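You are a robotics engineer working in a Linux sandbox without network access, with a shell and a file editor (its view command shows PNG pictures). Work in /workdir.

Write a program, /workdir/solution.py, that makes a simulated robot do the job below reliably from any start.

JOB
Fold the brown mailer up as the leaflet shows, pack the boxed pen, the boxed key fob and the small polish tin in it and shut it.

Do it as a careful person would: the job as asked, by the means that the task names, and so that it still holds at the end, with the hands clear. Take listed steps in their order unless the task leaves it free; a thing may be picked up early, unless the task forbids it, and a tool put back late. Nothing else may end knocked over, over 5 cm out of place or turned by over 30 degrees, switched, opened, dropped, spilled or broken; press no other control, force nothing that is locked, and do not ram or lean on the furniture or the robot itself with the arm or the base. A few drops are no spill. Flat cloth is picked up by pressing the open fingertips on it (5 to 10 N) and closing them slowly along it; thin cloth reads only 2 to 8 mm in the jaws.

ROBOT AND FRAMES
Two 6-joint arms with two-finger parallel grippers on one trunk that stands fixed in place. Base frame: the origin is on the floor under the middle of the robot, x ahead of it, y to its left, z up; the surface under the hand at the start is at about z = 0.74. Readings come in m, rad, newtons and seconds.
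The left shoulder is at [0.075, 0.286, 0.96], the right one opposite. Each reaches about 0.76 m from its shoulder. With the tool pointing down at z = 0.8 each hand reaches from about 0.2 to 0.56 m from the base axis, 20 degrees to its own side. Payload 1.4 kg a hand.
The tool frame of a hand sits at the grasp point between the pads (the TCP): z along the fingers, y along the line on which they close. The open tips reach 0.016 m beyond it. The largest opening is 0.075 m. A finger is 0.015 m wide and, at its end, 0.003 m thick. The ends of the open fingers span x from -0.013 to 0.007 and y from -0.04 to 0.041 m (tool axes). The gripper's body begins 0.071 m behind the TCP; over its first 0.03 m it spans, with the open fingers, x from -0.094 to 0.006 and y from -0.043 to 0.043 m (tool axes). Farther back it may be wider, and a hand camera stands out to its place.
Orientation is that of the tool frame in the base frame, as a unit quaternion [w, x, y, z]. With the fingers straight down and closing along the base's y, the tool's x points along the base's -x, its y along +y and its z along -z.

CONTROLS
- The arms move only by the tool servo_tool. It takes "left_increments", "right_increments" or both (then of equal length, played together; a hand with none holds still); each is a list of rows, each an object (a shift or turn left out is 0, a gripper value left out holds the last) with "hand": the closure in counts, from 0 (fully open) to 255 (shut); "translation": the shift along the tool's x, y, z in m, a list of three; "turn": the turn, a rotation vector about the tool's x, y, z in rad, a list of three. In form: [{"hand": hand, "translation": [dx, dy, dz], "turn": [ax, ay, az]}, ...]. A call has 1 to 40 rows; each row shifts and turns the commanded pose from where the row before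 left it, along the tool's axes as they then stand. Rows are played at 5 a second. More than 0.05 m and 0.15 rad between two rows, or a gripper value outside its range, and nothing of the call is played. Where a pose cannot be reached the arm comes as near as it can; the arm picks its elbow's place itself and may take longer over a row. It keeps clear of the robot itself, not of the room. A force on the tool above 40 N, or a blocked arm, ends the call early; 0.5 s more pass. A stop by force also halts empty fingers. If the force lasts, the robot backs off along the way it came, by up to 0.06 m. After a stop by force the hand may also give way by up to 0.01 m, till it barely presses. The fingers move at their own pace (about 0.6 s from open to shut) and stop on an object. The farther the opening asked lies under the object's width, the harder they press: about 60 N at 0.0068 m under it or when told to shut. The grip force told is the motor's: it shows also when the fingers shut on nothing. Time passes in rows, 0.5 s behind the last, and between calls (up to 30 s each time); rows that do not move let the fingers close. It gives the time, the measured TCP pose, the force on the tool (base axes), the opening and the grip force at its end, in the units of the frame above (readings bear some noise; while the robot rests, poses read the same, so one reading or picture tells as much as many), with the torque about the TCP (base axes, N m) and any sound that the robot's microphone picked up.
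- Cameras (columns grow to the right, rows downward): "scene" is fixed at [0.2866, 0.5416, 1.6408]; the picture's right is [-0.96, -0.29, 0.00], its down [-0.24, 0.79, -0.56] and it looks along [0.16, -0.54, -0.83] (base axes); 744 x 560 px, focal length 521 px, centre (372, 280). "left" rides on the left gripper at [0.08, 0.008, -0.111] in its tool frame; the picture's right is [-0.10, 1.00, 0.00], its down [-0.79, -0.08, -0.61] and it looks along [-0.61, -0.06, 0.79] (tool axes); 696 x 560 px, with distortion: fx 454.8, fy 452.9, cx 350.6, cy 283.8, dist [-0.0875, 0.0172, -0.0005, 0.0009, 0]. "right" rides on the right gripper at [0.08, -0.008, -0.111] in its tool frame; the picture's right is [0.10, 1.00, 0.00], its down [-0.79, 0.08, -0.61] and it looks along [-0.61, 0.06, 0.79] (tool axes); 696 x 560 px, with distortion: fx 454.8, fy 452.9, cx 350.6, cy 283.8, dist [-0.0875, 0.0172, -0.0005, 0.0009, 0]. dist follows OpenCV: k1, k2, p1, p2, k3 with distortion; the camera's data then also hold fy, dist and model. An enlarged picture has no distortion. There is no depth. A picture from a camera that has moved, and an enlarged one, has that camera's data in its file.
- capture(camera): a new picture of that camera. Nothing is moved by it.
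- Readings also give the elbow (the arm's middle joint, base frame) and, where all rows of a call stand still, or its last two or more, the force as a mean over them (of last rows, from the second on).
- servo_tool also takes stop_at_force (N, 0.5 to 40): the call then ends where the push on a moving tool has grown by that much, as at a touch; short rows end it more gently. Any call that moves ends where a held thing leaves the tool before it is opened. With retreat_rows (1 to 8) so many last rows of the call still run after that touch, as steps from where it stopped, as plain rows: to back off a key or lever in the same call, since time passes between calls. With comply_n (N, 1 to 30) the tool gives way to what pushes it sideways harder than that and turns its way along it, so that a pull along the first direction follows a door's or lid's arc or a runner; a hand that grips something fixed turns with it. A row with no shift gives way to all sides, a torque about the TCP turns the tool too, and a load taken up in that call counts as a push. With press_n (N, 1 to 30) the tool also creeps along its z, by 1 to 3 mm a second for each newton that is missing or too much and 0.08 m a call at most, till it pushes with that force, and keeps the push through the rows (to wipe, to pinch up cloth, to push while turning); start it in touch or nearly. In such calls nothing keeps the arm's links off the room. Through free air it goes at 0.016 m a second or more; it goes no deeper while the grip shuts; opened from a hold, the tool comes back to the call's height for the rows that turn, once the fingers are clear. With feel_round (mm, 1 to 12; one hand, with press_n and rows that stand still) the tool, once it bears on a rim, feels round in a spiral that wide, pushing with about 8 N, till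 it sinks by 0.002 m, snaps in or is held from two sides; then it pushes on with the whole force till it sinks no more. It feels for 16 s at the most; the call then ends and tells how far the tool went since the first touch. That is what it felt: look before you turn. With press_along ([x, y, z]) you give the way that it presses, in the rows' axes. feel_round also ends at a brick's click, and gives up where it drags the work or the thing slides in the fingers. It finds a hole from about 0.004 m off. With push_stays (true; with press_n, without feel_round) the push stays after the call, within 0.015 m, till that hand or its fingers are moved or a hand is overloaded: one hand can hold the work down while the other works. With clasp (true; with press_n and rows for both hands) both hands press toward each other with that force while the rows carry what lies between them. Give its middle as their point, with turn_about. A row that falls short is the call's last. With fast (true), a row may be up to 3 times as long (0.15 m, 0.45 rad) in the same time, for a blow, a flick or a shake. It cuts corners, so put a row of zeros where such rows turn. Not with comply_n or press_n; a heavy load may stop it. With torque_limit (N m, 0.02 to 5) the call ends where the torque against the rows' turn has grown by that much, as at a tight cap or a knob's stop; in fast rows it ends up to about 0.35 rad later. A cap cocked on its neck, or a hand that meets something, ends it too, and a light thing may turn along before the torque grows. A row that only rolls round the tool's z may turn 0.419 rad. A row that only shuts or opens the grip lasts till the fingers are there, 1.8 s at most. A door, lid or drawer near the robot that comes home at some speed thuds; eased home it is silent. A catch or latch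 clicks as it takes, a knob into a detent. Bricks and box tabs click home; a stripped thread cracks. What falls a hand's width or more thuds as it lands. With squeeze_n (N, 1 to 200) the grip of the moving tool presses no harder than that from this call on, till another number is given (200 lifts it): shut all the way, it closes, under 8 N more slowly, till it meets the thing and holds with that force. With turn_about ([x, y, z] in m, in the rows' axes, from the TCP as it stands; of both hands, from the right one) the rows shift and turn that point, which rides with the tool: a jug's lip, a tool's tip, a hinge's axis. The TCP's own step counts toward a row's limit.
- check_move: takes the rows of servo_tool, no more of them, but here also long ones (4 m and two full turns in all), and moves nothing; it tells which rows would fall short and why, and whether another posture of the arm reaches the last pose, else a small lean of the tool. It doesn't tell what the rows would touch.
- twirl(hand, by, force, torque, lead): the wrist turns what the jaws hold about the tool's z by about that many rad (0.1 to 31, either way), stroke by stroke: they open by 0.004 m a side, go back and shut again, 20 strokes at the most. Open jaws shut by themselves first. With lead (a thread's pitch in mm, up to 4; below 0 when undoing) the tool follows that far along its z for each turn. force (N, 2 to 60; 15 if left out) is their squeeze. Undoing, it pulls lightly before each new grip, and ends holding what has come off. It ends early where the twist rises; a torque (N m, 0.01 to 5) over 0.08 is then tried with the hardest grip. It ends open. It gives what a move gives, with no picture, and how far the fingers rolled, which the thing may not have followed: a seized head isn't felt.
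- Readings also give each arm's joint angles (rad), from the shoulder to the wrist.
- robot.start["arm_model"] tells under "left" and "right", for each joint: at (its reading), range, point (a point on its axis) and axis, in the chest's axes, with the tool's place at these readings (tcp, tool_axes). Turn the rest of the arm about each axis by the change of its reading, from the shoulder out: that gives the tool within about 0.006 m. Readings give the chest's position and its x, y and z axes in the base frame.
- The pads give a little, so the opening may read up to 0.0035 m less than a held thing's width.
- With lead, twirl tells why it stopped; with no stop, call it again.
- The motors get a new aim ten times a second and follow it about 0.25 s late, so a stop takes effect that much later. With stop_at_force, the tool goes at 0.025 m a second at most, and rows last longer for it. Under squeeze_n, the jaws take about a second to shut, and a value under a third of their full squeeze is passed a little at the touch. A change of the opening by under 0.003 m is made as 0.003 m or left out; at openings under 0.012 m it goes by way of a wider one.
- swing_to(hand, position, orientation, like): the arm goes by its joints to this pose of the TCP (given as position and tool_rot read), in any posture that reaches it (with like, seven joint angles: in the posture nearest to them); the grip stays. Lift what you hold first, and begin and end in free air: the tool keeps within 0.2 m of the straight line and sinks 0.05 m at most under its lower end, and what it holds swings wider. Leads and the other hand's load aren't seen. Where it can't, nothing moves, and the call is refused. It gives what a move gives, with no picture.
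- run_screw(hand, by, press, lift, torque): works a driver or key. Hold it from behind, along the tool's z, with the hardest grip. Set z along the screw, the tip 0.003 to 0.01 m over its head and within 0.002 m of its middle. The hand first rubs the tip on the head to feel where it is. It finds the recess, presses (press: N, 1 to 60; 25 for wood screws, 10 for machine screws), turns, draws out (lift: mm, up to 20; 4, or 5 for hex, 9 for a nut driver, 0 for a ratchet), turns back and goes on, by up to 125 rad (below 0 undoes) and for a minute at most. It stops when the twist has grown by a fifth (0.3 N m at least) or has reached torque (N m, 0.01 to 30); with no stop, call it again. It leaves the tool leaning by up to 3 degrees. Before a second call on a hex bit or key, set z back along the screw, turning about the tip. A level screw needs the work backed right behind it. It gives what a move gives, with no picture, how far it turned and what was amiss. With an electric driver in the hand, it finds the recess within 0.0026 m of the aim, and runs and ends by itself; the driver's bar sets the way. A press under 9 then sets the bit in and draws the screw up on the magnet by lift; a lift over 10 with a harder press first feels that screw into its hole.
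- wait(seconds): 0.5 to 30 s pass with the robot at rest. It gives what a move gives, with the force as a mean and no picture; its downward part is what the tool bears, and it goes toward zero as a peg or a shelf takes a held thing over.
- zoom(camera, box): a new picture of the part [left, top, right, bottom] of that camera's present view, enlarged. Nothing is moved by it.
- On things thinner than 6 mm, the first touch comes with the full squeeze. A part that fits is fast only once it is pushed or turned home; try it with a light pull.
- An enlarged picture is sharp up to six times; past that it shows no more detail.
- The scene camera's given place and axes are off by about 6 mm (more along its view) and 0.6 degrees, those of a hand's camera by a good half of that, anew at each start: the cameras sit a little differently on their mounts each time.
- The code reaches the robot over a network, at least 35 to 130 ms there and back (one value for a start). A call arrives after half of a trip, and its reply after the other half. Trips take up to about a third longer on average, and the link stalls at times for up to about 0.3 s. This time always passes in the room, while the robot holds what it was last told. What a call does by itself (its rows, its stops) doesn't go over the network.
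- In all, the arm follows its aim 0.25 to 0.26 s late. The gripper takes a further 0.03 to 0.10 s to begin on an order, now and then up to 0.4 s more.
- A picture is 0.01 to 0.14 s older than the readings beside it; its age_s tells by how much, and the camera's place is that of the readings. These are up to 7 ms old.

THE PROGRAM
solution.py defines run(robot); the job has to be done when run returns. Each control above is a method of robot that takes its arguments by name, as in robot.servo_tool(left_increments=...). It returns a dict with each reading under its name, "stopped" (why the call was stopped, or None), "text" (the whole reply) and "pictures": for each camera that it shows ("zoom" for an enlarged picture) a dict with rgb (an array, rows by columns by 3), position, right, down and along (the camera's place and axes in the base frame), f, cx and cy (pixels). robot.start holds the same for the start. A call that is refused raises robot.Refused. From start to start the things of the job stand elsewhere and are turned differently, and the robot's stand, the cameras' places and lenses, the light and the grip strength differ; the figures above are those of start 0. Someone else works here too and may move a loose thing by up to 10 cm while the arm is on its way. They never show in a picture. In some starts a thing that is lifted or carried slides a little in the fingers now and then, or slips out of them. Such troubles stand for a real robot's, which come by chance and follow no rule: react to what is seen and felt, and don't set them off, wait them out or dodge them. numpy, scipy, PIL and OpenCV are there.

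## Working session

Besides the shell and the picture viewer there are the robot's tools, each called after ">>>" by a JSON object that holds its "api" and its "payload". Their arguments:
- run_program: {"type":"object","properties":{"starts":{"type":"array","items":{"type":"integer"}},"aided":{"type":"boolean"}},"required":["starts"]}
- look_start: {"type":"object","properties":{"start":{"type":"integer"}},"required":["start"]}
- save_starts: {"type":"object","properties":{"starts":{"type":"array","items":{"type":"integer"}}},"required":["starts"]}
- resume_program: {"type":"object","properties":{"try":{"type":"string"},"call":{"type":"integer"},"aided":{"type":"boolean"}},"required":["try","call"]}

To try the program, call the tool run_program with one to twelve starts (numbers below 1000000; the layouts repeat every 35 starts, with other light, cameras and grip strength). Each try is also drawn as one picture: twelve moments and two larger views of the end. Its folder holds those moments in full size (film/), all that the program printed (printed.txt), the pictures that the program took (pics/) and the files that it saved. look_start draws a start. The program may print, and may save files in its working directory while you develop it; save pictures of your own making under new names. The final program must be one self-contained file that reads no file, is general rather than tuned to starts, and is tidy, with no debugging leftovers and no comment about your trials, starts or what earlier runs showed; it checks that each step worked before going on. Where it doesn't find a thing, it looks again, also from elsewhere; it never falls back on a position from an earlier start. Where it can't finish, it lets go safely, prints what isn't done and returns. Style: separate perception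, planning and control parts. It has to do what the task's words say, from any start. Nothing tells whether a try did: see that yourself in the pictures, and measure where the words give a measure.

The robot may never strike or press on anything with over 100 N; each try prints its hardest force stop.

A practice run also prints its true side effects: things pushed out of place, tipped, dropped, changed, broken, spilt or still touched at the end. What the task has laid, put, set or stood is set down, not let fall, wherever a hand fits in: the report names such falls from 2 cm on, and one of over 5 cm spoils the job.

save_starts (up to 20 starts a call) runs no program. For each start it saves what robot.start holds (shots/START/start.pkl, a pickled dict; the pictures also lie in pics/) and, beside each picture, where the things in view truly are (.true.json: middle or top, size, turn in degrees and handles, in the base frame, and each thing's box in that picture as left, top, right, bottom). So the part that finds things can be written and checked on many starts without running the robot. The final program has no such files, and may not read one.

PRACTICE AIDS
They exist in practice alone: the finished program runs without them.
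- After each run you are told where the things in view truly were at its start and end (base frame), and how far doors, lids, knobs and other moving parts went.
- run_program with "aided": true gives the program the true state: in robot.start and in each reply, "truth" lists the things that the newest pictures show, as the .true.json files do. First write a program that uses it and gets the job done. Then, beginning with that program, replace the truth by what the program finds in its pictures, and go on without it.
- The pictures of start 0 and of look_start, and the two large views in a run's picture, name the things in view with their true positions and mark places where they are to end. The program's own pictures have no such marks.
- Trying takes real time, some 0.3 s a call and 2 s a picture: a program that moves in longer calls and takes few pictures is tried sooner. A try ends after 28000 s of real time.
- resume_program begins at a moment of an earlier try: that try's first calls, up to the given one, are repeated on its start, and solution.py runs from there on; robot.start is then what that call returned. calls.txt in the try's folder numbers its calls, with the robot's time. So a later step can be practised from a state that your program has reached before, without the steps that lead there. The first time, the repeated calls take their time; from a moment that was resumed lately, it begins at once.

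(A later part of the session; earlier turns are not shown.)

```bash
cd /workdir; cat src/moves.py
```

```text
from plan import *
# ======================================================================================================================
# Planning: moves on the mailer. Each holds many candidates side by side until one is picked.
# ======================================================================================================================

KEPT_SHARE, ELASTIC = 0.6, 12
STIFFNESS = 1.0
HOLDING = 15
GAP_TO_HOOK = 0.008


def tip_against(turn, point, direction, half_thickness=0.0025):
    """Pose of the shut gripper whose tip, coming along the direction, just touches the plane through the point."""
    corners = np.array([(x, y * half_thickness, 0) for x in (0.0055, -0.005) for y in (1, -1)])
    lead = (turned(np.swapaxes(turn, -1, -2), direction) @ corners.T).max(-1, keepdims=True)
    return pose(turn, point - direction * lead) @ shift(-Z * TIP)


def crease_torque(name):
    """Torque at which a crease gives way."""
    outline = PANELS[name].outline
    on_crease = np.abs((outline - PANELS[name].hinge[:2]) @ PANELS[name].outward[:2]) < 1e-4
    return STIFFNESS * np.ptp(outline[on_crease] @ PANELS[name].axis[:2])


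class Move:
    """Candidates for a move of one hand; the attributes named in varied hold a row for each."""
    varied, refinements = (), ()
    liking = 0

    def pick(self, which):
        move = type(self).__new__(type(self))
        move.__dict__.update(self.__dict__)
        for name in self.varied:
            setattr(move, name, getattr(self, name)[which])
        return move

    def stations(self):
        raise NotImplementedError

    def swept(self):
        """Spheres of the picked candidate's arm all along the move."""
        return np.array([station.spheres(self.hand, ...) for station in self.stations()])


class Press(Move):
    """The shut fingertips press on a level panel while the world goes through the given states."""
    varied = ('turn', 'spot', 'liking')
    width = 0

    def __init__(self, hand, worlds, spots, likings=0):
        turns = orientations(62.5, 12.5)
        which, where = grid(range(len(turns)), range(len(spots)))
        self.hand, self.worlds = hand, worlds
        self.turn, self.spot = turns[which], np.c_[spots, np.full(len(spots), CARD)][where]
        self.liking = -0.15 * self.turn[:, 2, 2] + np.broadcast_to(likings, len(spots))[where]

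    def at(self, place, height=0.0):
        return tip_against(self.turn, apply(place, self.spot) + Z * height, -Z)

    def clear(self, place):
        return self.at(place, 0.009) @ shift(-Z * 0.04)

    def strain(self, move):
        """How near the mailer is to spinning or tipping under this hold during the other hand's move."""
        place, worst = self.worlds[0].place, 0
        for point, force in move.loads():
            point, force = apply(inv(place), point), turned(inv(place), force)
            moment = np.cross(point - self.spot, force)
            bearing = self.spot[..., :2] + moment[..., 1::-1] * [1, -1] / (HOLDING - force[2])
            beyond = np.abs(bearing) - np.stack(np.broadcast_arrays(0.045, np.maximum(np.abs(self.spot[..., 1]), 0.08)), -1)
            worst = np.maximum(worst, np.abs(moment[..., 2]) + 10 * np.maximum(beyond, 0).max(-1))
        return worst

    def stations(self):
        touch = [name for name, frame in self.worlds[0].frames().items() if frame[2, 2] > 0.999] + ['table']
        chain = self.worlds[0].chains[self.hand]
        joints = chain.solve(self.at(self.worlds[-1].place))[0]
        aimed = chain.tool(joints + chain.effort(joints, -Z * HOLDING) * (1 / GAINS + FLEX))
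        return ([Station(aimed, 0, self.worlds[0].emptied(), ['table'], 0.5)]
                + [Station(self.at(world.place), 0, world, touch) for world in self.worlds[::-1]]
                + [Station(self.clear(world.place), 0, world) for world in (self.worlds[0], self.worlds[-1])])


class Sweep(Move):
    """A fingertip turns a panel about its crease by way of a spot on that panel or on one that it carries."""
    on_table, stiffer = False, 1.0

    def __init__(self, hand, world, name, carrier, end):
        self.hand, self.world, self.name, self.carrier = hand, world, name, carrier
        self.start, self.end = world.folds[name], end
        self.way, self.axis = np.sign(end - self.start), world.crease(name)[1]
        self.between = [each for each in carried(name)[1:] if carrier in carried(each)]
        self.stop = 90 if 'outer wall' in name else np.inf

    def bent(self, angle):
        """The share of its full torque with which the crease resists."""
        return np.clip((angle - self.start) / (ELASTIC + 0.6 * self.start), -1, 1)

    def loaded(self, angle):
        """The world with the panel pushed to this angle. Past its stop, the creases farther out take the rest."""
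        folds = {self.name: min(angle, self.stop)}
        for name in self.between:
            fold = self.world.folds[name] + self.bent(angle) * (5 + 4 * np.cos(min(angle, 90) * DEG))
            folds[name] = fold + (90 - fold) * max(angle - self.stop, 0) / 180
        return self.world.but(folds=folds)

    def relaxed(self, angle, share=1):
        """The world as the creases spring back from that push."""
        folds = self.loaded(angle).folds
        for name in [self.name] + self.between:
            rest = max(self.world.folds[name], KEPT_SHARE * (folds[name] - ELASTIC))
            folds[name] += share * (rest - folds[name])
        return self.world.but(folds=folds)

    def turn_in(self, world):
        swing = sum(world.folds[name] - self.world.folds[name] for name in [self.name] + self.between
                    if PANELS[name].axis @ PANELS[self.name].axis > 0.9)
        return rot(self.follow, swing * DEG) @ self.turn

    def opening(self, world):
        return self.width

    def angles(self):
        return np.linspace(self.start, self.end, int(abs(self.end - self.start) / 22) + 2)

    def worlds(self):
        return [self.loaded(angle) for angle in self.angles()] + [self.relaxed(self.end)]

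    def loads(self):
        return [(apply(self.loaded(a).frames()[self.carrier], self.spot), self.push(a)) for a in self.angles()]

    def lever(self, angle):
        """From the crease that is being bent to the spot."""
        world = self.loaded(angle)
        point, axis = world.crease(self.name if angle <= self.stop else self.between[0])
        arm = apply(world.frames()[self.carrier], self.spot) - point
        return arm - axis * (arm @ axis)[..., None]

    def ahead(self, angle):
        return unit(np.cross(self.axis, self.lever(angle)))

    def resistance(self, angle):
        return self.bent(angle) * crease_torque(self.name) / np.linalg.norm(self.lever(angle))

    def push(self, angle):
        """Force that it takes to keep the panel at this angle."""
        return self.ahead(angle) * self.resistance(angle) * self.stiffer

    def exits(self):
        return self.world, self.relaxed(self.end)

    def station(self, world):
        return Station(self.at(world), self.opening(world), world, self.touch, self.reach)

    def stations(self):
        return ([self.station(self.loaded(angle)) for angle in self.angles()]
                + [Station(self.clear(world), self.width, world) for world in self.exits()])


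class Hook(Sweep):
    """The pad of an open finger takes a panel by its edge: by friction while it lies flat, else from behind."""
    varied = ('turn', 'follow', 'side', 'spot', 'liking')
    preload = 3.5

    def __init__(self, hand, world, name, carrier, end, spots, outward, width=OPEN):
        super().__init__(hand, world, name, carrier, end)
        self.outward, self.width = unit(np.r_[outward, 0]), width
        frame = world.frames()[carrier]
        raised = apply(frame, np.r_[spots[0], 0])[2] - TABLE
        self.on_table = raised < GAP_TO_HOOK
        self.depth = np.clip(raised - (0.001 if self.on_table else 0.0035), 0, 0.013)
        self.touch, self.reach = carried(name) + ['table'], 0.018 + self.depth
        along = turned(frame, np.cross(Z, self.outward))
        level = unit(np.cross(along, Z))
        tilt, lean, skew, follow, facing, where = grid(*self.choices(raised), (1, -1), range(len(spots)))
        square = axes(-Z, facing[:, None] * along)
        self.turn = rot(Z, skew * DEG) @ rot(along, tilt * DEG) @ rot(level, lean * DEG) @ square
        self.side, self.follow = np.sign(square[:, :, 1] @ level), np.outer(follow, self.axis)
        self.spot = np.c_[spots, np.zeros(len(spots))][where]
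        self.liking = -0.003 * np.abs(lean) - 0.008 * np.abs(skew) - 0.002 * np.abs(tilt - 12)
        self.liking += self.on_table * (0.4 * follow - 0.005 * np.abs(lean))

    def choices(self, raised):
        """Tilts under the edge, leans along it, skews, and shares of the panel's turn that the hand may follow."""
        if raised < GAP_TO_HOOK:
            return (10, 14), np.arange(-15, 16, 5), (-5, 0, 5), (0.6, 0.9)
        if self.start < 22:
            return (10, 20, 30), np.arange(-30, 31, 10), (-5, 0, 5), (0.15, 0.3, 0.5)
        return np.arange(-15, 61, 15), np.arange(-60, 61, 15), (-20, 0, 20), (0, 0.25, 0.5)

    def at(self, world, off=0.0):
        frame, turn = world.frames()[self.carrier], self.turn_in(world)
        normal, along = frame[:3, 2], turned(frame, np.cross(Z, self.outward))
        finger = turn[..., 2] - along * (turn[..., 2] @ along)[..., None]
        finger = unit(finger - normal * np.maximum(finger @ normal, 0)[..., None])
        side = np.asarray(self.side)[..., None]
        point = apply(frame, self.spot) + finger * self.depth + np.maximum(turn[..., 1] * side, [-1, -1, 0]) * off
        lowest = TABLE + 0.005 * np.abs(turn[..., 2, 0])
        grounded = self.on_table and world.folds[self.name] == self.start
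        point[..., 2] = lowest if grounded else np.maximum(point[..., 2], lowest)
        return pose(turn, point) @ shift(-Z * TIP - Y * side * self.width / 2)

    def clear(self, world):
        return self.at(world, 0.016) @ shift(-Z * (0.02 + self.depth))

    def inward(self, angle):
        return -turned(self.loaded(angle).frames()[self.carrier], self.outward)

    def push(self, angle):
        """Force on the panel: what turns it, and a push towards the crease that keeps the pad on the edge."""
        world = self.loaded(angle)
        slant = -self.turn_in(world)[:, 2] @ world.frames()[self.carrier][:3, 2]
        needed = 1 if self.on_table else np.clip(1.5 * slant - 0.8, 0, 1)
        return super().push(angle) + self.inward(angle) * self.preload * needed


class Push(Sweep):
    """The shut fingertips push on a panel's face."""
    varied = ('turn', 'follow', 'spot', 'liking')
    refinements = 0.15, 0.1, 0.06
    width, reach = 0, 0.04

    def __init__(self, hand, world, name, carrier, end, spots):
        super().__init__(hand, world, name, carrier, end)
        turns, self.touch = orientations(90, 18, 10), [carrier]
        which, follow, where = grid(range(len(turns)), (0, 0.3, 0.6, 0.9), range(len(spots)))
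        self.follow, self.liking = np.outer(follow, self.axis), -0.1 * follow - 0.1 * where
        self.turn = rot(self.follow, (self.start - end) / 2 * DEG) @ turns[which]
        self.spot = np.c_[spots, np.full(len(spots), CARD * (self.way < 0))][where]

    def scattered(self, spread, copies=16):
        """The candidates, each along with others like it."""
        move = self.pick(np.repeat(np.arange(len(self.turn)), copies))
        first, last = np.random.default_rng(0).normal(0, spread, (2, len(move.turn), 3))
        first[::copies] = last[::copies] = 0
        move.turn = rot(first) @ move.turn
        move.follow = move.follow + (last - first) / max(abs(self.end - self.start) * DEG, 1)
        return move

    def at(self, world, off=0.0):
        frame = world.frames()[self.carrier]
        direction = self.way * frame[:3, 2]
        return tip_against(self.turn_in(world), apply(frame, self.spot) - direction * off, direction)

    def clear(self, world):
        return self.at(world, 0.016) @ shift(-Z * 0.03)

    def station(self, world):
        """The finger's flank may meet the panel's edge, but must not reach far through its plane."""
        frame = world.frames()[self.carrier] @ shift(Z * (0.012 if self.way > 0 else -0.029))
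        return super().station(world.but(things={'beyond': Slab(frame, PANELS[self.carrier].sides, 0.02)}))


class Rock(Push):
    """Pressing on the raised lid rocks the blank on its back crease, so that its front comes off the table."""

    def __init__(self, hand, world):
        spots = [(x, y * SIGN[hand]) for x in (0.16, 0.18) for y in (0.02, 0.06)]
        super().__init__(hand, world, 'back wall', 'lid', world.folds['back wall'] - 17, spots)

    def loaded(self, angle):
        return rocked(self.world, self.start - angle)

    def relaxed(self, angle, share=1):
        return self.loaded(angle + share * (self.start - angle))

    def resistance(self, angle):
        return -0.3


def rocked(world, angle):
    point, axis = world.crease('back wall')
    return world.but(about(point, axis, -angle * DEG) @ world.place)


class Prop(Hook):
    """A finger goes under the front wall while the blank is rocked, and bears it when the floor is pressed down."""
    preload = 1

    def __init__(self, hand, rock):
        spots = [(-0.1315, y * SIGN[hand]) for y in (0.04, 0.075)]
        super().__init__(hand, rock.world.but(folds={'front wall': 27}), 'front wall', 'front wall', 42, spots, (-1, 0))
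        self.depth, self.reach, self.lifted = 0.018, 0.036, rock.loaded(rock.end)
        self.liking = self.liking + 0.8 * self.turn[:, :, 2] @ self.world.place[:3, 0]

    def choices(self, raised):
        return np.arange(25, 51, 5), np.arange(-30, 31, 10), (-20, -10, 0, 10, 20), (0,)

    def bent(self, angle):
        return 1

    def relaxed(self, angle, share=1):
        return self.loaded(angle + share * (KEPT_SHARE * (angle - ELASTIC) - angle))

    def stations(self):
        return super().stations() + [Station(tools, self.width, self.lifted, self.touch, self.reach)
                                     for tools in (self.at(self.world), self.clear(self.world))]


class Roll(Sweep):
    """One finger rolls an inner wall over and down, while the other comes to back the outer wall."""
    varied = ('turn', 'side', 'spot', 'liking')
    width, follow, reach = OPEN, np.zeros(3), 0.075

    def __init__(self, hand, world, side):
        super().__init__(hand, world, f'{side} outer wall', f'{side} inner wall', 270)
        self.touch = carried(self.name) + [f'{side} front ear', f'{side} back ear']
        self.inside = -SIGN[side] * world.place[:3, 1]
        pitch, facing, x = grid(np.arange(-50, 51, 10), (1, -1), (-0.015, 0, 0.015))
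        self.turn = rot(self.inside, pitch * DEG) @ axes(-Z, facing[:, None] * world.place[:3, 0])
        self.side = np.sign(self.turn[:, :, 1] @ self.inside)
        self.spot = np.c_[x, np.full(len(x), 0.231 * SIGN[side]), 0 * x]
        self.liking = -0.002 * np.abs(pitch) - 5 * np.abs(x)

    def opening(self, world):
        spot = apply(world.frames()[self.carrier], self.spot.reshape(-1, 3)[0])
        across = (spot - world.crease(self.name)[0]) @ self.inside + CARD / 2
        slack = np.interp(sum(world.folds[name] for name in self.between), (90, 130), (0.025, 0))
        return min(across + slack, OPEN) if slack < 0.025 else OPEN

    def at(self, world, off=0.0):
        frame, side = world.frames()[self.carrier], np.asarray(self.side)[..., None]
        direction = frame[:3, 2]
        corner = tip_against(self.turn, apply(frame, self.spot) - direction * off, direction, 0.0015)
        return corner @ shift(-Y * side * (self.opening(world) / 2 + 0.0015))

    def clear(self, world):
        if world is self.world:
            return shift(Z * 0.03) @ self.at(world, 0.02)
        return self.at(world) @ shift(-Z * 0.07)

    def exits(self):
        return self.world,

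    def worlds(self):
        return [self.loaded(angle) for angle in self.angles()]

    def resistance(self, angle):
        return super().resistance(angle) * np.interp(angle, (190, 220), (1, 0.01))


def ranked(move, others=None):
    """The possible candidates, best first, with their merits."""
    merits = rate(move.hand, move.stations(), others)
    for spread in move.refinements:
        move = move.pick(np.argsort(-merits - move.liking)[:30]).scattered(spread)
        merits = rate(move.hand, move.stations(), others)
    order = np.argsort(-merits - move.liking)
    order = order[merits[order] > GOOD_ENOUGH]
    return move.pick(order), merits[order]


def best(moves, others=None):
    """The best candidate of any of the moves and its merit, or None."""
    found = [(move.pick(0), merits[0]) for move, merits in (ranked(move, others) for move in moves) if len(merits)]
    return max(found, key=lambda each: each[1] + each[0].liking, default=(None, -1))


def best_pair(move, holder, tries=14):
    """The best candidates of a move and of the other hand's hold that keep clear of each other, and their merit."""
    move, merits = ranked(move)
    if not len(merits):
        return None, None, -np.inf
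    holder, hold_merits = ranked(holder)
    result, top = (None, None, -np.inf), -np.inf
    if len(hold_merits):
        some = np.unique(np.geomspace(1, len(hold_merits), 500).astype(int) - 1)
        holder, hold_merits = holder.pick(some), hold_merits[some]
        held = np.array([station.spheres(holder.hand, ...) for station in holder.stations()[:2]])
        for k in np.unique(np.geomspace(1, len(merits), tries).astype(int) - 1):
            one = move.pick(k)
            if merits[k] + one.liking + holder.liking.max() <= top:
                break
            both = np.minimum(np.minimum(hold_merits, merits[k]), merit(apart(held, one.swept()).min(0)))
            scores = np.where(both > GOOD_ENOUGH, both + holder.liking + one.liking - holder.strain(one), -np.inf)
            if scores.max() > top:
                top, result = scores.max(), (one, holder.pick(scores.argmax()), scores.max())
    return result


class Gaze(Move):
    """The hand's camera looks at a point from free air."""
    varied = ('tools', 'liking')

    def __init__(self, hand, world, point, mount, width, distances=(0.24, 0.3), steepest=60):
        turns = orientations(steepest, 15)
        which, distance = grid(range(len(turns)), distances)
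        cameras = pose(turns[which] @ rot(X, -0.12), point - turns[which][:, :, 2] * distance[:, None])
        self.hand, self.world, self.width, self.tools = hand, world, width, cameras @ inv(mount)
        self.liking = np.zeros(len(which))

    def stations(self):
        return [Station(tools, self.width, self.world) for tools in (self.tools, self.tools @ shift(Z * 0.03))]


FLOOR_SPOTS = [(x, y) for x in (-0.03, -0.01, 0.01, 0.03) for y in (-0.08, -0.03, 0.03, 0.08)]


def side_spots(hand):
    return [(x, y * SIGN[hand]) for x in (-0.04, -0.02, 0, 0.02, 0.04) for y in (0.125, 0.145, 0.165)]


def free_edges(name):
    """Who may take a wall by which edge: hand, panel, spots on its edge and the way outward there."""
    if name == 'back wall':
        return [('left', 'left lid wing', [(0.2372, 0.112), (0.2345, 0.1195)], (0.94, 0.34))]
    if name == 'front wall':
        return [(hand, name, [(-0.1315, y) for y in (-0.075, -0.04, 0.04, 0.075)], (-1, 0)) for hand in HANDS]
    side = name.split()[0]
    return [(side, f'{side} inner wall', [(x, 0.249 * SIGN[side]) for x in (0, -0.03, 0.03)], (0, SIGN[side]))]


def wall_moves(world, name, peak):
    """The next moves towards bending a wall to the peak angle, each with the spots where the other hand may hold."""
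    options = []
    for hand, carrier, spots, outward in free_edges(name):
        raised = apply(world.frames()[carrier], np.r_[spots[0], 0])[2] - TABLE
        if raised < GAP_TO_HOOK:
            end, width, holds = 42 if carrier == name else 30, OPEN, FLOOR_SPOTS
        elif 'outer' in name:
            end, width, holds = peak, OPEN, FLOOR_SPOTS
        elif world.folds[name] < 22:
            end, width, holds = 90, OPEN, FLOOR_SPOTS
        else:
            end, width, holds = peak, 0.032, FLOOR_SPOTS + side_spots(OTHER[hand])
        options.append((Hook(hand, world, name, carrier, end, spots, outward, width), holds))
    return options


def rocking_moves(world):
    """How one hand rocks the blank, the other props the front wall, and the first then presses the floor down."""
    plans = []
    for hand in HANDS:
        rock, quality = best([Rock(hand, world.but())])
        if rock:
            prop = Prop(OTHER[hand], rock)
            prop = prop.pick(rate(prop.hand, prop.stations()[:1], rock.swept()) > GOOD_ENOUGH)
            spots = [(x, y) for x, y in FLOOR_SPOTS if abs(x) < 0.02]
            prop, holder, score = best_pair(prop, Press(hand, prop.worlds(), spots))
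            plans += [(min(quality + 0.5, score), rock, prop, holder)] if prop else []
    if not plans:
        raise Trouble('no way to get under the front wall')
    return max(plans, key=lambda plan: plan[0])[1:]


def ear_moves(world, name, peak):
    side, end, _ = name.split()
    spots = np.array([(0.078, 0.146), (0.086, 0.146)]) * [1 if end == 'back' else -1, SIGN[side]]
    return [(Push(side, world, name, name, peak, spots), FLOOR_SPOTS + side_spots(OTHER[side]))]


def places_between(first, last, count):
    ends = [(*place[:2, 3], heading(place)) for place in (first, last)]
    return on_table(*np.linspace(*ends, count).T)


def drag_presses(world, goal):
    """A press for each hand with which the two drag the mailer to the goal."""
    worlds = [world.but(place) for place in places_between(world.place, goal, 3)]
    presses, others = {}, None
    for hand in HANDS[::-1]:
        spots = [(x, y * SIGN[hand]) for x in (0, 0.035) for y in (0.07, 0.14, 0.21)]
        presses[hand], _ = best([Press(hand, worlds, spots, [-abs(abs(y) - 0.14) - x for x, y in spots])], others)
        if presses[hand] is None:
            raise Trouble(f'the {hand} hand cannot drag the mailer')
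        others = presses[hand].swept()
    return presses
```

```bash
cd /workdir; cat src/job.py; cat solution.py; cat dev/lab.py dev/dry.py last.sh
```

```text
from ctl import *
from vis import find_blank, fit_flat, find_tips, fit_mount
# ======================================================================================================================
# The job
# ======================================================================================================================

PARKED = {'left': pose(rot(Z, 0.9) @ rot(Y, -0.3) @ axes(-Z, -X), [0.29, 0.58, 0.97]),
          'right': pose(rot(Z, -0.2) @ rot(Y, -0.3) @ axes(-Z, -X), [0.36, -0.4, 0.97])}


def fit_chain(chain, mount, sightings):
    """Joint offsets and base pose that best explain where the camera was seen to be."""
    spread = np.repeat([0.015, 0.05, 0.012, 0.008], 3)
    joints, cameras, weights = map(np.array, zip(*sightings))

    def misfit(values):
        chain.offset = values[:6] * spread[:6]
        chain.base = shift(chain.points[0]) @ twist(values[6:] * spread[6:]) @ shift(-chain.points[0])
        errors = inv(cameras) @ chain.tool(joints) @ mount
        errors = np.c_[errors[:, :3, 3], rotvec(errors[:, :3, :3])]
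        return np.r_[values, (weights @ errors[..., None]).ravel()]

    return misfit(least_squares(misfit, np.zeros(12), loss='soft_l1', f_scale=2, max_nfev=30).x)[12:].reshape(-1, 6)


class Job:
    def __init__(self, robot):
        self.world = World()
        self.body = Body(robot, self.world)
        self.arms = self.body.arms

    def park(self, hand):
        self.body.travel(hand, PARKED[hand])

    def calibrate(self, hand):
        arm, place = self.arms[hand], self.world.place
        options = [ranked(Gaze(hand, self.world, apply(place, [x, y * SIGN[hand], 0]), arm.mount, OPEN, steepest=45),
                          self.arms[OTHER[hand]].spheres())
                   for x, y in ((0, 0.1), (0.12, 0.06), (0, -0.05))]
        tools = np.concatenate([gaze.tools[merits > 0.8] for gaze, merits in options])
        joints = arm.chain.solve(tools)[0] * [1.5, 1.5, 1.5, 1, 1, 0.6]
        chosen = [np.linalg.norm(joints - joints.mean(0), axis=1).argmin()]
        while len(chosen) < 7:
            chosen.append(np.linalg.norm(joints[:, None] - joints[chosen], axis=2).min(1).argmax())
        views, postures = [], []
        for k in sorted(chosen, key=lambda k: joints[k, 5]):
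            self.body.travel(hand, tools[k], OPEN)
            views.append(self.body.look(hand))
            postures.append(arm.joints)
        arm.mount = fit_mount(views[0], find_tips(views, hand), hand)
        for coarse in (True, False):
            sightings, info = [], []
            for view, joints in zip(views, postures):
                camera, weight, _, count, share = fit_flat(view, inv(place) @ arm.chain.tool(joints) @ arm.mount, coarse,
                                                           (14, 9, 6, 4, 3, 3) if coarse else (8, 5, 3, 3))
                info.append((count, round(float(share), 2)))
                if count > 50 and share > 0.6:
                    spread = np.linalg.inv(weight + np.eye(6)) + np.diag(np.repeat([0.0007, 0.002], 3) ** 2)
                    sightings.append((joints, place @ camera, np.linalg.cholesky(np.linalg.inv(spread)).T))
            errors = fit_chain(arm.chain, arm.mount, sightings)
        print(hand, info, np.linalg.norm(errors, axis=1), arm.chain.offset / DEG)
        arm.goal = arm.tool
        self.park(hand)

    holder = None

    def make_room(self, move):
        """Park the other arm if it is in the way of the move."""
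        other = OTHER[move.hand]
        if apart(move.swept(), self.arms[other].spheres()).min() < 0.015:
            self.park(other)

    def press(self, press, force, raised=0.0):
        """Press the mailer on the table, where it may be raised so far."""
        body, hand, place = self.body, press.hand, press.worlds[0].place
        body.travel(hand, shift(Z * raised) @ press.clear(place), 0)
        body.go(hand, press.at(place, raised + 0.006))
        body.settle(hand, 0.003, 1)
        body.go(hand, press.at(place, -0.001), step=0.003)
        body.bear(hand, -Z * force)

    def lift_off(self, hand):
        lifted = shift(Z * 0.01) @ self.arms[hand].goal
        self.body.bear(hand, np.zeros(3))
        self.body.go(hand, lifted, lifted @ shift(-Z * 0.04))

    def let_go(self):
        holder, self.holder = self.holder, None
        if holder:
            self.lift_off(holder.hand)

    def drag(self, goal):
        self.let_go()
        presses = drag_presses(self.world, goal)
        for press in presses.values():
            self.tell(press)
            self.make_room(press)
            self.press(press, 5)
        start = self.world.place
        count = int(max(gap(start @ shift(Y * y), goal @ shift(Y * y))[0] for y in (-0.2, 0.2)) / 0.008) + 4
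        aims = {}
        for hand, press in presses.items():
            path = [press.at(place, -0.001) for place in places_between(start, goal, count)]
            pull = 2 * unit(path[-1][:3, 3] - path[0][:3, 3]) - 5 * Z
            aims[hand] = self.arms[hand].aims(path + path[-1:], [pull] * count + [-5 * Z])
        self.body.send(aims)
        self.world.place = goal
        for hand in HANDS:
            self.lift_off(hand)

    def brace(self, options):
        """Choose among the moves, and hold the mailer for it unless the present hold will do."""
        if self.holder:
            hand = self.holder.hand
            held, contact = self.holder.swept()[:2], self.holder.stations()[1].contact
            usable = [move for move, spots in options if move.hand != hand and tuple(self.holder.spot[:2]) in spots
                      and min(world.clearance(held[1], *contact) for world in move.worlds()) > 0.006]
            move, quality = best(usable, held)
            if move and quality - self.holder.strain(move) > 0.3:
                return move
        pairs = [best_pair(move, Press(OTHER[move.hand], move.worlds(), spots)) for move, spots in options]
        move, holder, quality = max(pairs, key=lambda pair: pair[2])
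        if move is None:
            raise Trouble(f'no way to fold the {options[0][0].name}')
        self.let_go()
        self.tell(holder, quality)
        self.make_room(holder)
        self.press(holder, HOLDING)
        self.holder = holder
        return move

    def crease(self, name, moves, least, aim):
        """Bend a panel until it stays at the least angle or more."""
        peak = aim / KEPT_SHARE + ELASTIC
        for _ in range(7):
            if self.world.folds[name] >= least:
                return
            move = self.brace(moves(self.world, name, peak))
            self.tell(move)
            self.fold(move)
            self.sync(move.hand)
            if move.end == peak:
                peak = min(peak + max(aim - self.world.folds[name] - 2, 0) / KEPT_SHARE, peak + 20, 178)
        raise Trouble(f'the {name} does not stay folded')

    def prop_front(self):
        """Give the front wall a first bend, so that a finger can get behind it."""
        body, world, level = self.body, self.world, self.world.place
        self.let_go()
        rock, prop, holder = rocking_moves(world)
        for move in (rock, prop, holder):
            self.tell(move)
        self.make_room(rock)
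        self.engage(rock)
        self.sweep(rock)
        world.place = prop.lifted.place
        body.travel(prop.hand, prop.clear(prop.world), prop.width)
        body.go(prop.hand, prop.at(prop.world, 0.015), prop.at(prop.world))
        body.settle(prop.hand)
        self.note('under', prop)
        self.withdraw(rock, rock.end)
        world.place = rocked(rock.world, 10).place
        self.press(holder, HOLDING, 0.015)
        world.place, self.holder = level, holder
        self.note('pressed', prop)
        body.bear(prop.hand, prop.push(prop.start))
        self.withdraw(prop, self.sweep(prop))

    def sweep(self, move):
        """Follow the panel's arc in stages; returns the angle at which the finger stopped."""
        arm, angles = self.arms[move.hand], [move.start]
        while (left := abs(move.end - angles[-1])) > 1e-6:
            angles.append(angles[-1] + move.way * min(0.008 / np.linalg.norm(move.lever(angles[-1])) / DEG, 6, left))
        for stage in np.array_split(angles[1:], len(angles) // (16 if move.on_table else 6) + 1):
            worlds = [move.loaded(angle) for angle in stage]
            self.body.follow(move.hand, [move.at(world) for world in worlds], [move.push(angle) for angle in stage],
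                             [move.opening(world) for world in worlds])
            error = apply(arm.tool, Z * TIP) - apply(arm.goal, Z * TIP)
            self.note('stage', move)
            if isinstance(move, Hook) and error @ move.inward(stage[-1]) > 0.012:
                return stage[-1]
            ahead = move.ahead(stage[-1])
            missing = -(error @ ahead) / arm.give(ahead)
            move.stiffer = np.clip(move.stiffer + 0.7 * missing / move.resistance(stage[-1]), 0.5, 2.2)
        if move.end > 100:
            self.body.settle(move.hand, 0.003, 2)
            self.note('settled', move)
        return move.end

    def engage(self, move):
        """Bring the finger to the panel."""
        body, hand = self.body, move.hand
        body.travel(hand, move.clear(move.world), move.width)
        near, there = move.at(move.world, 0.015), move.at(move.world)
        if move.on_table:
            body.go(hand, shift(Z * 0.005) @ near)
            body.settle(hand)
            body.go(hand, shift(-Z * 0.002) @ near, step=0.003)
            body.bear(hand, -2 * Z)
            body.go(hand, shift(-Z * 0.002) @ there, step=0.003, force=-2 * Z)
            body.bear(hand, move.push(move.start) - Z)
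        else:
            body.go(hand, near)
            body.settle(hand, 0.002, 2)
            body.go(hand, there, step=0.004)
            body.bear(hand, move.push(move.start))
        self.note('in', move)

    def withdraw(self, move, peak):
        """Let the panel spring back, and take the finger away."""
        shares, rest = np.linspace(0, 1, 9)[1:], move.relaxed(peak)
        self.body.follow(move.hand, [move.at(move.relaxed(peak, share)) for share in shares],
                         [move.push(peak) * (1 - share) ** 2 for share in shares])
        self.body.go(move.hand, move.at(rest, 0.016), move.clear(rest))
        self.world.folds = rest.folds
        self.note('off', move)

    def fold(self, move):
        self.engage(move)
        self.withdraw(move, self.sweep(move))
import sys; sys.path.insert(0,'/workdir/dev')
from lab import *
@quiet
def run(robot):
    j=restore(robot,'048_start17/ck_side.pkl');w=j.world;b=j.body;h='right';a=j.arms[h]
    note=j.note;j.note=lambda t,m=None:None
    def st(t): print(t,{SHORT[n]:j.spy.truth[n]['now'] for n in PANELS if 'right' in n and 'wing' not in n})
    for hold in (0,0,0,30,0,60):
        m=j.brace(wall_moves(w,'right outer wall',88));j.engage(m);p=j.sweep(m);b.look(h);st('peak')
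        for k in range(hold//30): b.drive('wait',seconds=30)
        j.withdraw(m,p);j.sync(h);st('rest %d'%hold)
import sys,pickle,traceback,functools,time
sys.path.insert(0,'/workdir/src');sys.path.insert(0,'/workdir/dev')
from job import *
np.set_printoptions(precision=1,suppress=True,linewidth=220)
SHORT={n:''.join(w[0] for w in n.split()).upper()+('g' if 'wing' in n else '') for n in PANELS}
JOBS=[];MID={n:np.r_[(p.outline.max(0)+p.outline.min(0))/2,CARD/2] for n,p in PANELS.items()}
class Spy:
    "counts calls and keeps the truth"
    def __init__(s,robot,n=0,truth=None):
        s.robot=robot;s.n=n;s.truth=truth or {};s.start=robot.start;s.Refused=robot.Refused;s.note(robot.start)
    def note(s,r):
        s.clock=r.get('clock',s.__dict__.get('clock',0));s.fresh=set()
        for t in r.get('truth') or []: k=t['name'].replace('brown mailer ','');s.truth[k]=t;s.fresh.add(k)
        hid=[n for n in PANELS if n not in s.fresh and n!='floor' and s.fresh&set(carried(n))]
        if hid and 'brown mailer' in s.fresh:
            m=s.truth['brown mailer'];P=pose(rot(Z,(m['yaw']+90)*DEG),np.array(m['centre'])-[0,0,CARD/2]);F={n:s.truth.get(n,{}).get('now',0) for n in PANELS}
            def f(x):
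                fr=panel_frames({**F,**dict(zip(hid,x))})
                return np.r_[np.ravel([apply(P@fr[n],MID[n])-s.truth[n]['centre'] for n in s.fresh&PANELS.keys()])*1e3,(x-[F[n] for n in hid])*.01]
            for n,a in zip(hid,least_squares(f,[F[n]+1. for n in hid]).x): s.truth.setdefault(n,{})['now']=a
    def __getattr__(s,name):
        def f(**kw):
            s.n+=1;r=getattr(s.robot,name)(**kw);s.note(r);s.last=r
            if r.get('sound'): print('   sound',s.n,r['sound'])
            for k,v in r.items():
                if v and ('out of reach' in k or k=='stopped'): print('   !!',s.n,k,str(v)[:300])
            return r
        return f
class Lab(Job):
    @property
    def spy(s): return s.body.robot
    def tplace(s):
        t=s.spy.truth['brown mailer'];return on_table(*t['centre'][:2],(t['yaw']+90)*DEG)
    def state(s):
        t=s.spy.truth;m=t['brown mailer']
        return '(%.3f %.3f %.3f y%d t%d) '%(*m['centre'],m['yaw']+90,m['tilt'])+' '.join('%s%s%.0f'%(SHORT[n],'=' if n in s.spy.fresh else '~',t[n]['now']) for n in PANELS if n in t and abs(t[n]['now'])>1.5)
    def note(s,tag,move=None):
        e=''
        if move is not None:
            a=s.arms[move.hand];e=s.world.place[:3,:3].T@(apply(a.tool,Z*TIP)-apply(a.goal,Z*TIP))*1e3
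            e='%s F%s k%.1f'%(e,s.world.place[:3,:3].T@a.felt(),getattr(move,'stiffer',0))
        print(' ',tag,s.spy.n,'%.0fs'%s.spy.clock,e,s.state())
    def sync(s,cam='scene'):
        if cam: s.body.look(cam)
        if cam!='scene': s.body.look('scene')
        t=s.spy.truth
        for n in PANELS:
            if n in t: s.world.folds[n]=t[n]['now']
        P=s.tplace();D=inv(s.world.place)@P@s.fix
        if np.abs(D[:2,3]).max()>.0015 or abs(heading(D))>1.1*DEG: s.world.place=P@s.fix
        if 'order board' in t:
            b=t['order board'];s.world.things['board']=Slab.block(on_table(*b['centre'][:2],b['yaw']*DEG),.13,.25,.036)
    def begin(s):
        JOBS.append(s)
        v=View(s.spy.start['pictures']['scene']);s.world.place=M=find_blank(v)[0]
        s.world.things['leaflet']=backdrop(s.world)
        for h in HANDS: s.park(h)
        s.world.place=s.tplace();s.fix=np.eye(4)
        Pc=apply(inv(v.T)@M,[.09,0,0]);c=v.px(Pc);r=v.f[0]*.28/Pc[2]
        v=s.body.zoom('scene',np.clip([c[0]-r*1.33,c[1]-r,c[0]+r*1.33,c[1]+r],0,[v.w,v.h,v.w,v.h]))
        s.sync()
        for h in HANDS: s.calibrate(h)
        s.sync();print(s.spy.truth.keys()-PANELS.keys())
    def save(s,name):
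        spy=s.spy;s.body.robot=None;pickle.dump((s.__dict__,spy.n,spy.truth),open(f'ck_{name}.pkl','wb'));s.body.robot=spy;print('CK',name,spy.n)
    def tell(s,m,merit=None):
        if m is None: print('NO MOVE');raise Trouble('no move')
        R=s.world.place[:3,:3].T@m.turn
        print(type(m).__name__,m.hand,getattr(m,'name',''),'%.0f'%getattr(m,'end',0),'z',R[:,2]*10,'x',R[:,0]*10,'spot',m.spot*1e3,'f%.2f'%np.linalg.norm(getattr(m,'follow',0)),'' if merit is None else '%.2f'%merit)
def restore(robot,path,cls=Lab):
    d,n,truth=pickle.load(open('/workdir/runs/'+path,'rb'));j=cls.__new__(cls);j.__dict__.update(d);j.body.robot=Spy(robot,n,truth);JOBS.append(j);return j
def quiet(f):
    @functools.wraps(f)
    def g(robot):
        out=sys.stdout;sys.stdout=open('log.txt','w',buffering=1);t=time.time()
        try: f(robot)
        except Exception as e:
            for j in JOBS[-1:]: j.save('fail')
            print(''.join(traceback.format_exception(e)[-4:])[-900:]);out.write('EXC '+repr(e)[:200]+'\n')
        finally: print('real %.0f'%(time.time()-t));sys.stdout=out
    return g
def load(path):
    d,n,truth=pickle.load(open('/workdir/runs/'+path,'rb'));j=Lab.__new__(Lab);j.__dict__.update(d);j.truth=truth;return j
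def why(move,n=3,others=None):
    "the limiting item of the best candidates"
    h=move.hand;st=move.stations();ch=st[0].world.chains[h];sol=[ch.solve(s.tools) for s in st];mg=np.min([m for q,m in sol],0)
    me=rate(h,st,others);print('cands',len(mg),'reachable',(mg>.05).sum(),'ok',(me>GOOD_ENOUGH).sum())
    for k in np.argsort(-np.where(mg>.05,2+me,mg))[:n]:
        items=[]
        for i,s in enumerate(st):
            sp=s.spheres(h,k);touch,reach=s.contact+((),.02)[len(s.contact):]
            D={name:sl.distance(sp)-RADII for name,sl in s.world.slabs().items()};D['table']=sp[:,2]-TABLE-RADII;D['stand']=STAND.distance(sp)-RADII+(DEPTHS<-.5)
            for name,d in D.items():
                if name in touch: d=np.where(DEPTHS>TIP-reach,d+1,d)
                items.append((d.min(),i,name,DEPTHS[d.argmin()]))
        R=st[-1].world.place[:3,:3].T@st[0].tools[k][:3,:3];w=min(items)
        print('  merit %.2f margin %.2f z'%(me[k],mg[k]),R[:,2]*10,'x',R[:,0]*10,'%.4f st%d %s depth %.3f'%w)
"runs solution.run against an ideal robot, to catch errors before a real try"
import sys,os,numpy as np,pickle;sys.path.insert(0,'/workdir');sys.path.insert(0,'/workdir/dev')
os.makedirs('/tmp/dry',exist_ok=True);os.chdir('/tmp/dry')
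import lab;from lab import *
class R:
    start={};Refused=KeyError
def send(s,aims,widths=(),**o):
    s.robot.n+=1;s.robot.clock+=.5+.2*len(next(iter(aims.values())))
    for h in aims:
        a=s.arms[h]
        if h in dict(widths): a.opening=a.width=dict(widths)[h][-1]
        m=min(a.chain.solve(a.goal)[1],1)
        if m<0: print('UNREACH',h,m)
Body.send=send;Arm.tool=property(lambda s:s.goal);Body.look=lambda s,c:None;Body.drive=lambda s,*a,**k:{}
Lab.sync=lambda s,*a,**k:None;Lab.note=lambda s,*a,**k:None
import solution;solution.run(R());print(open('log.txt').read()[-int(sys.argv[1]) if len(sys.argv)>1 else -2500:])
#!/bin/bash
d=$(ls -d /workdir/runs/* | tail -1); echo $d; cat $d/log.txt
```

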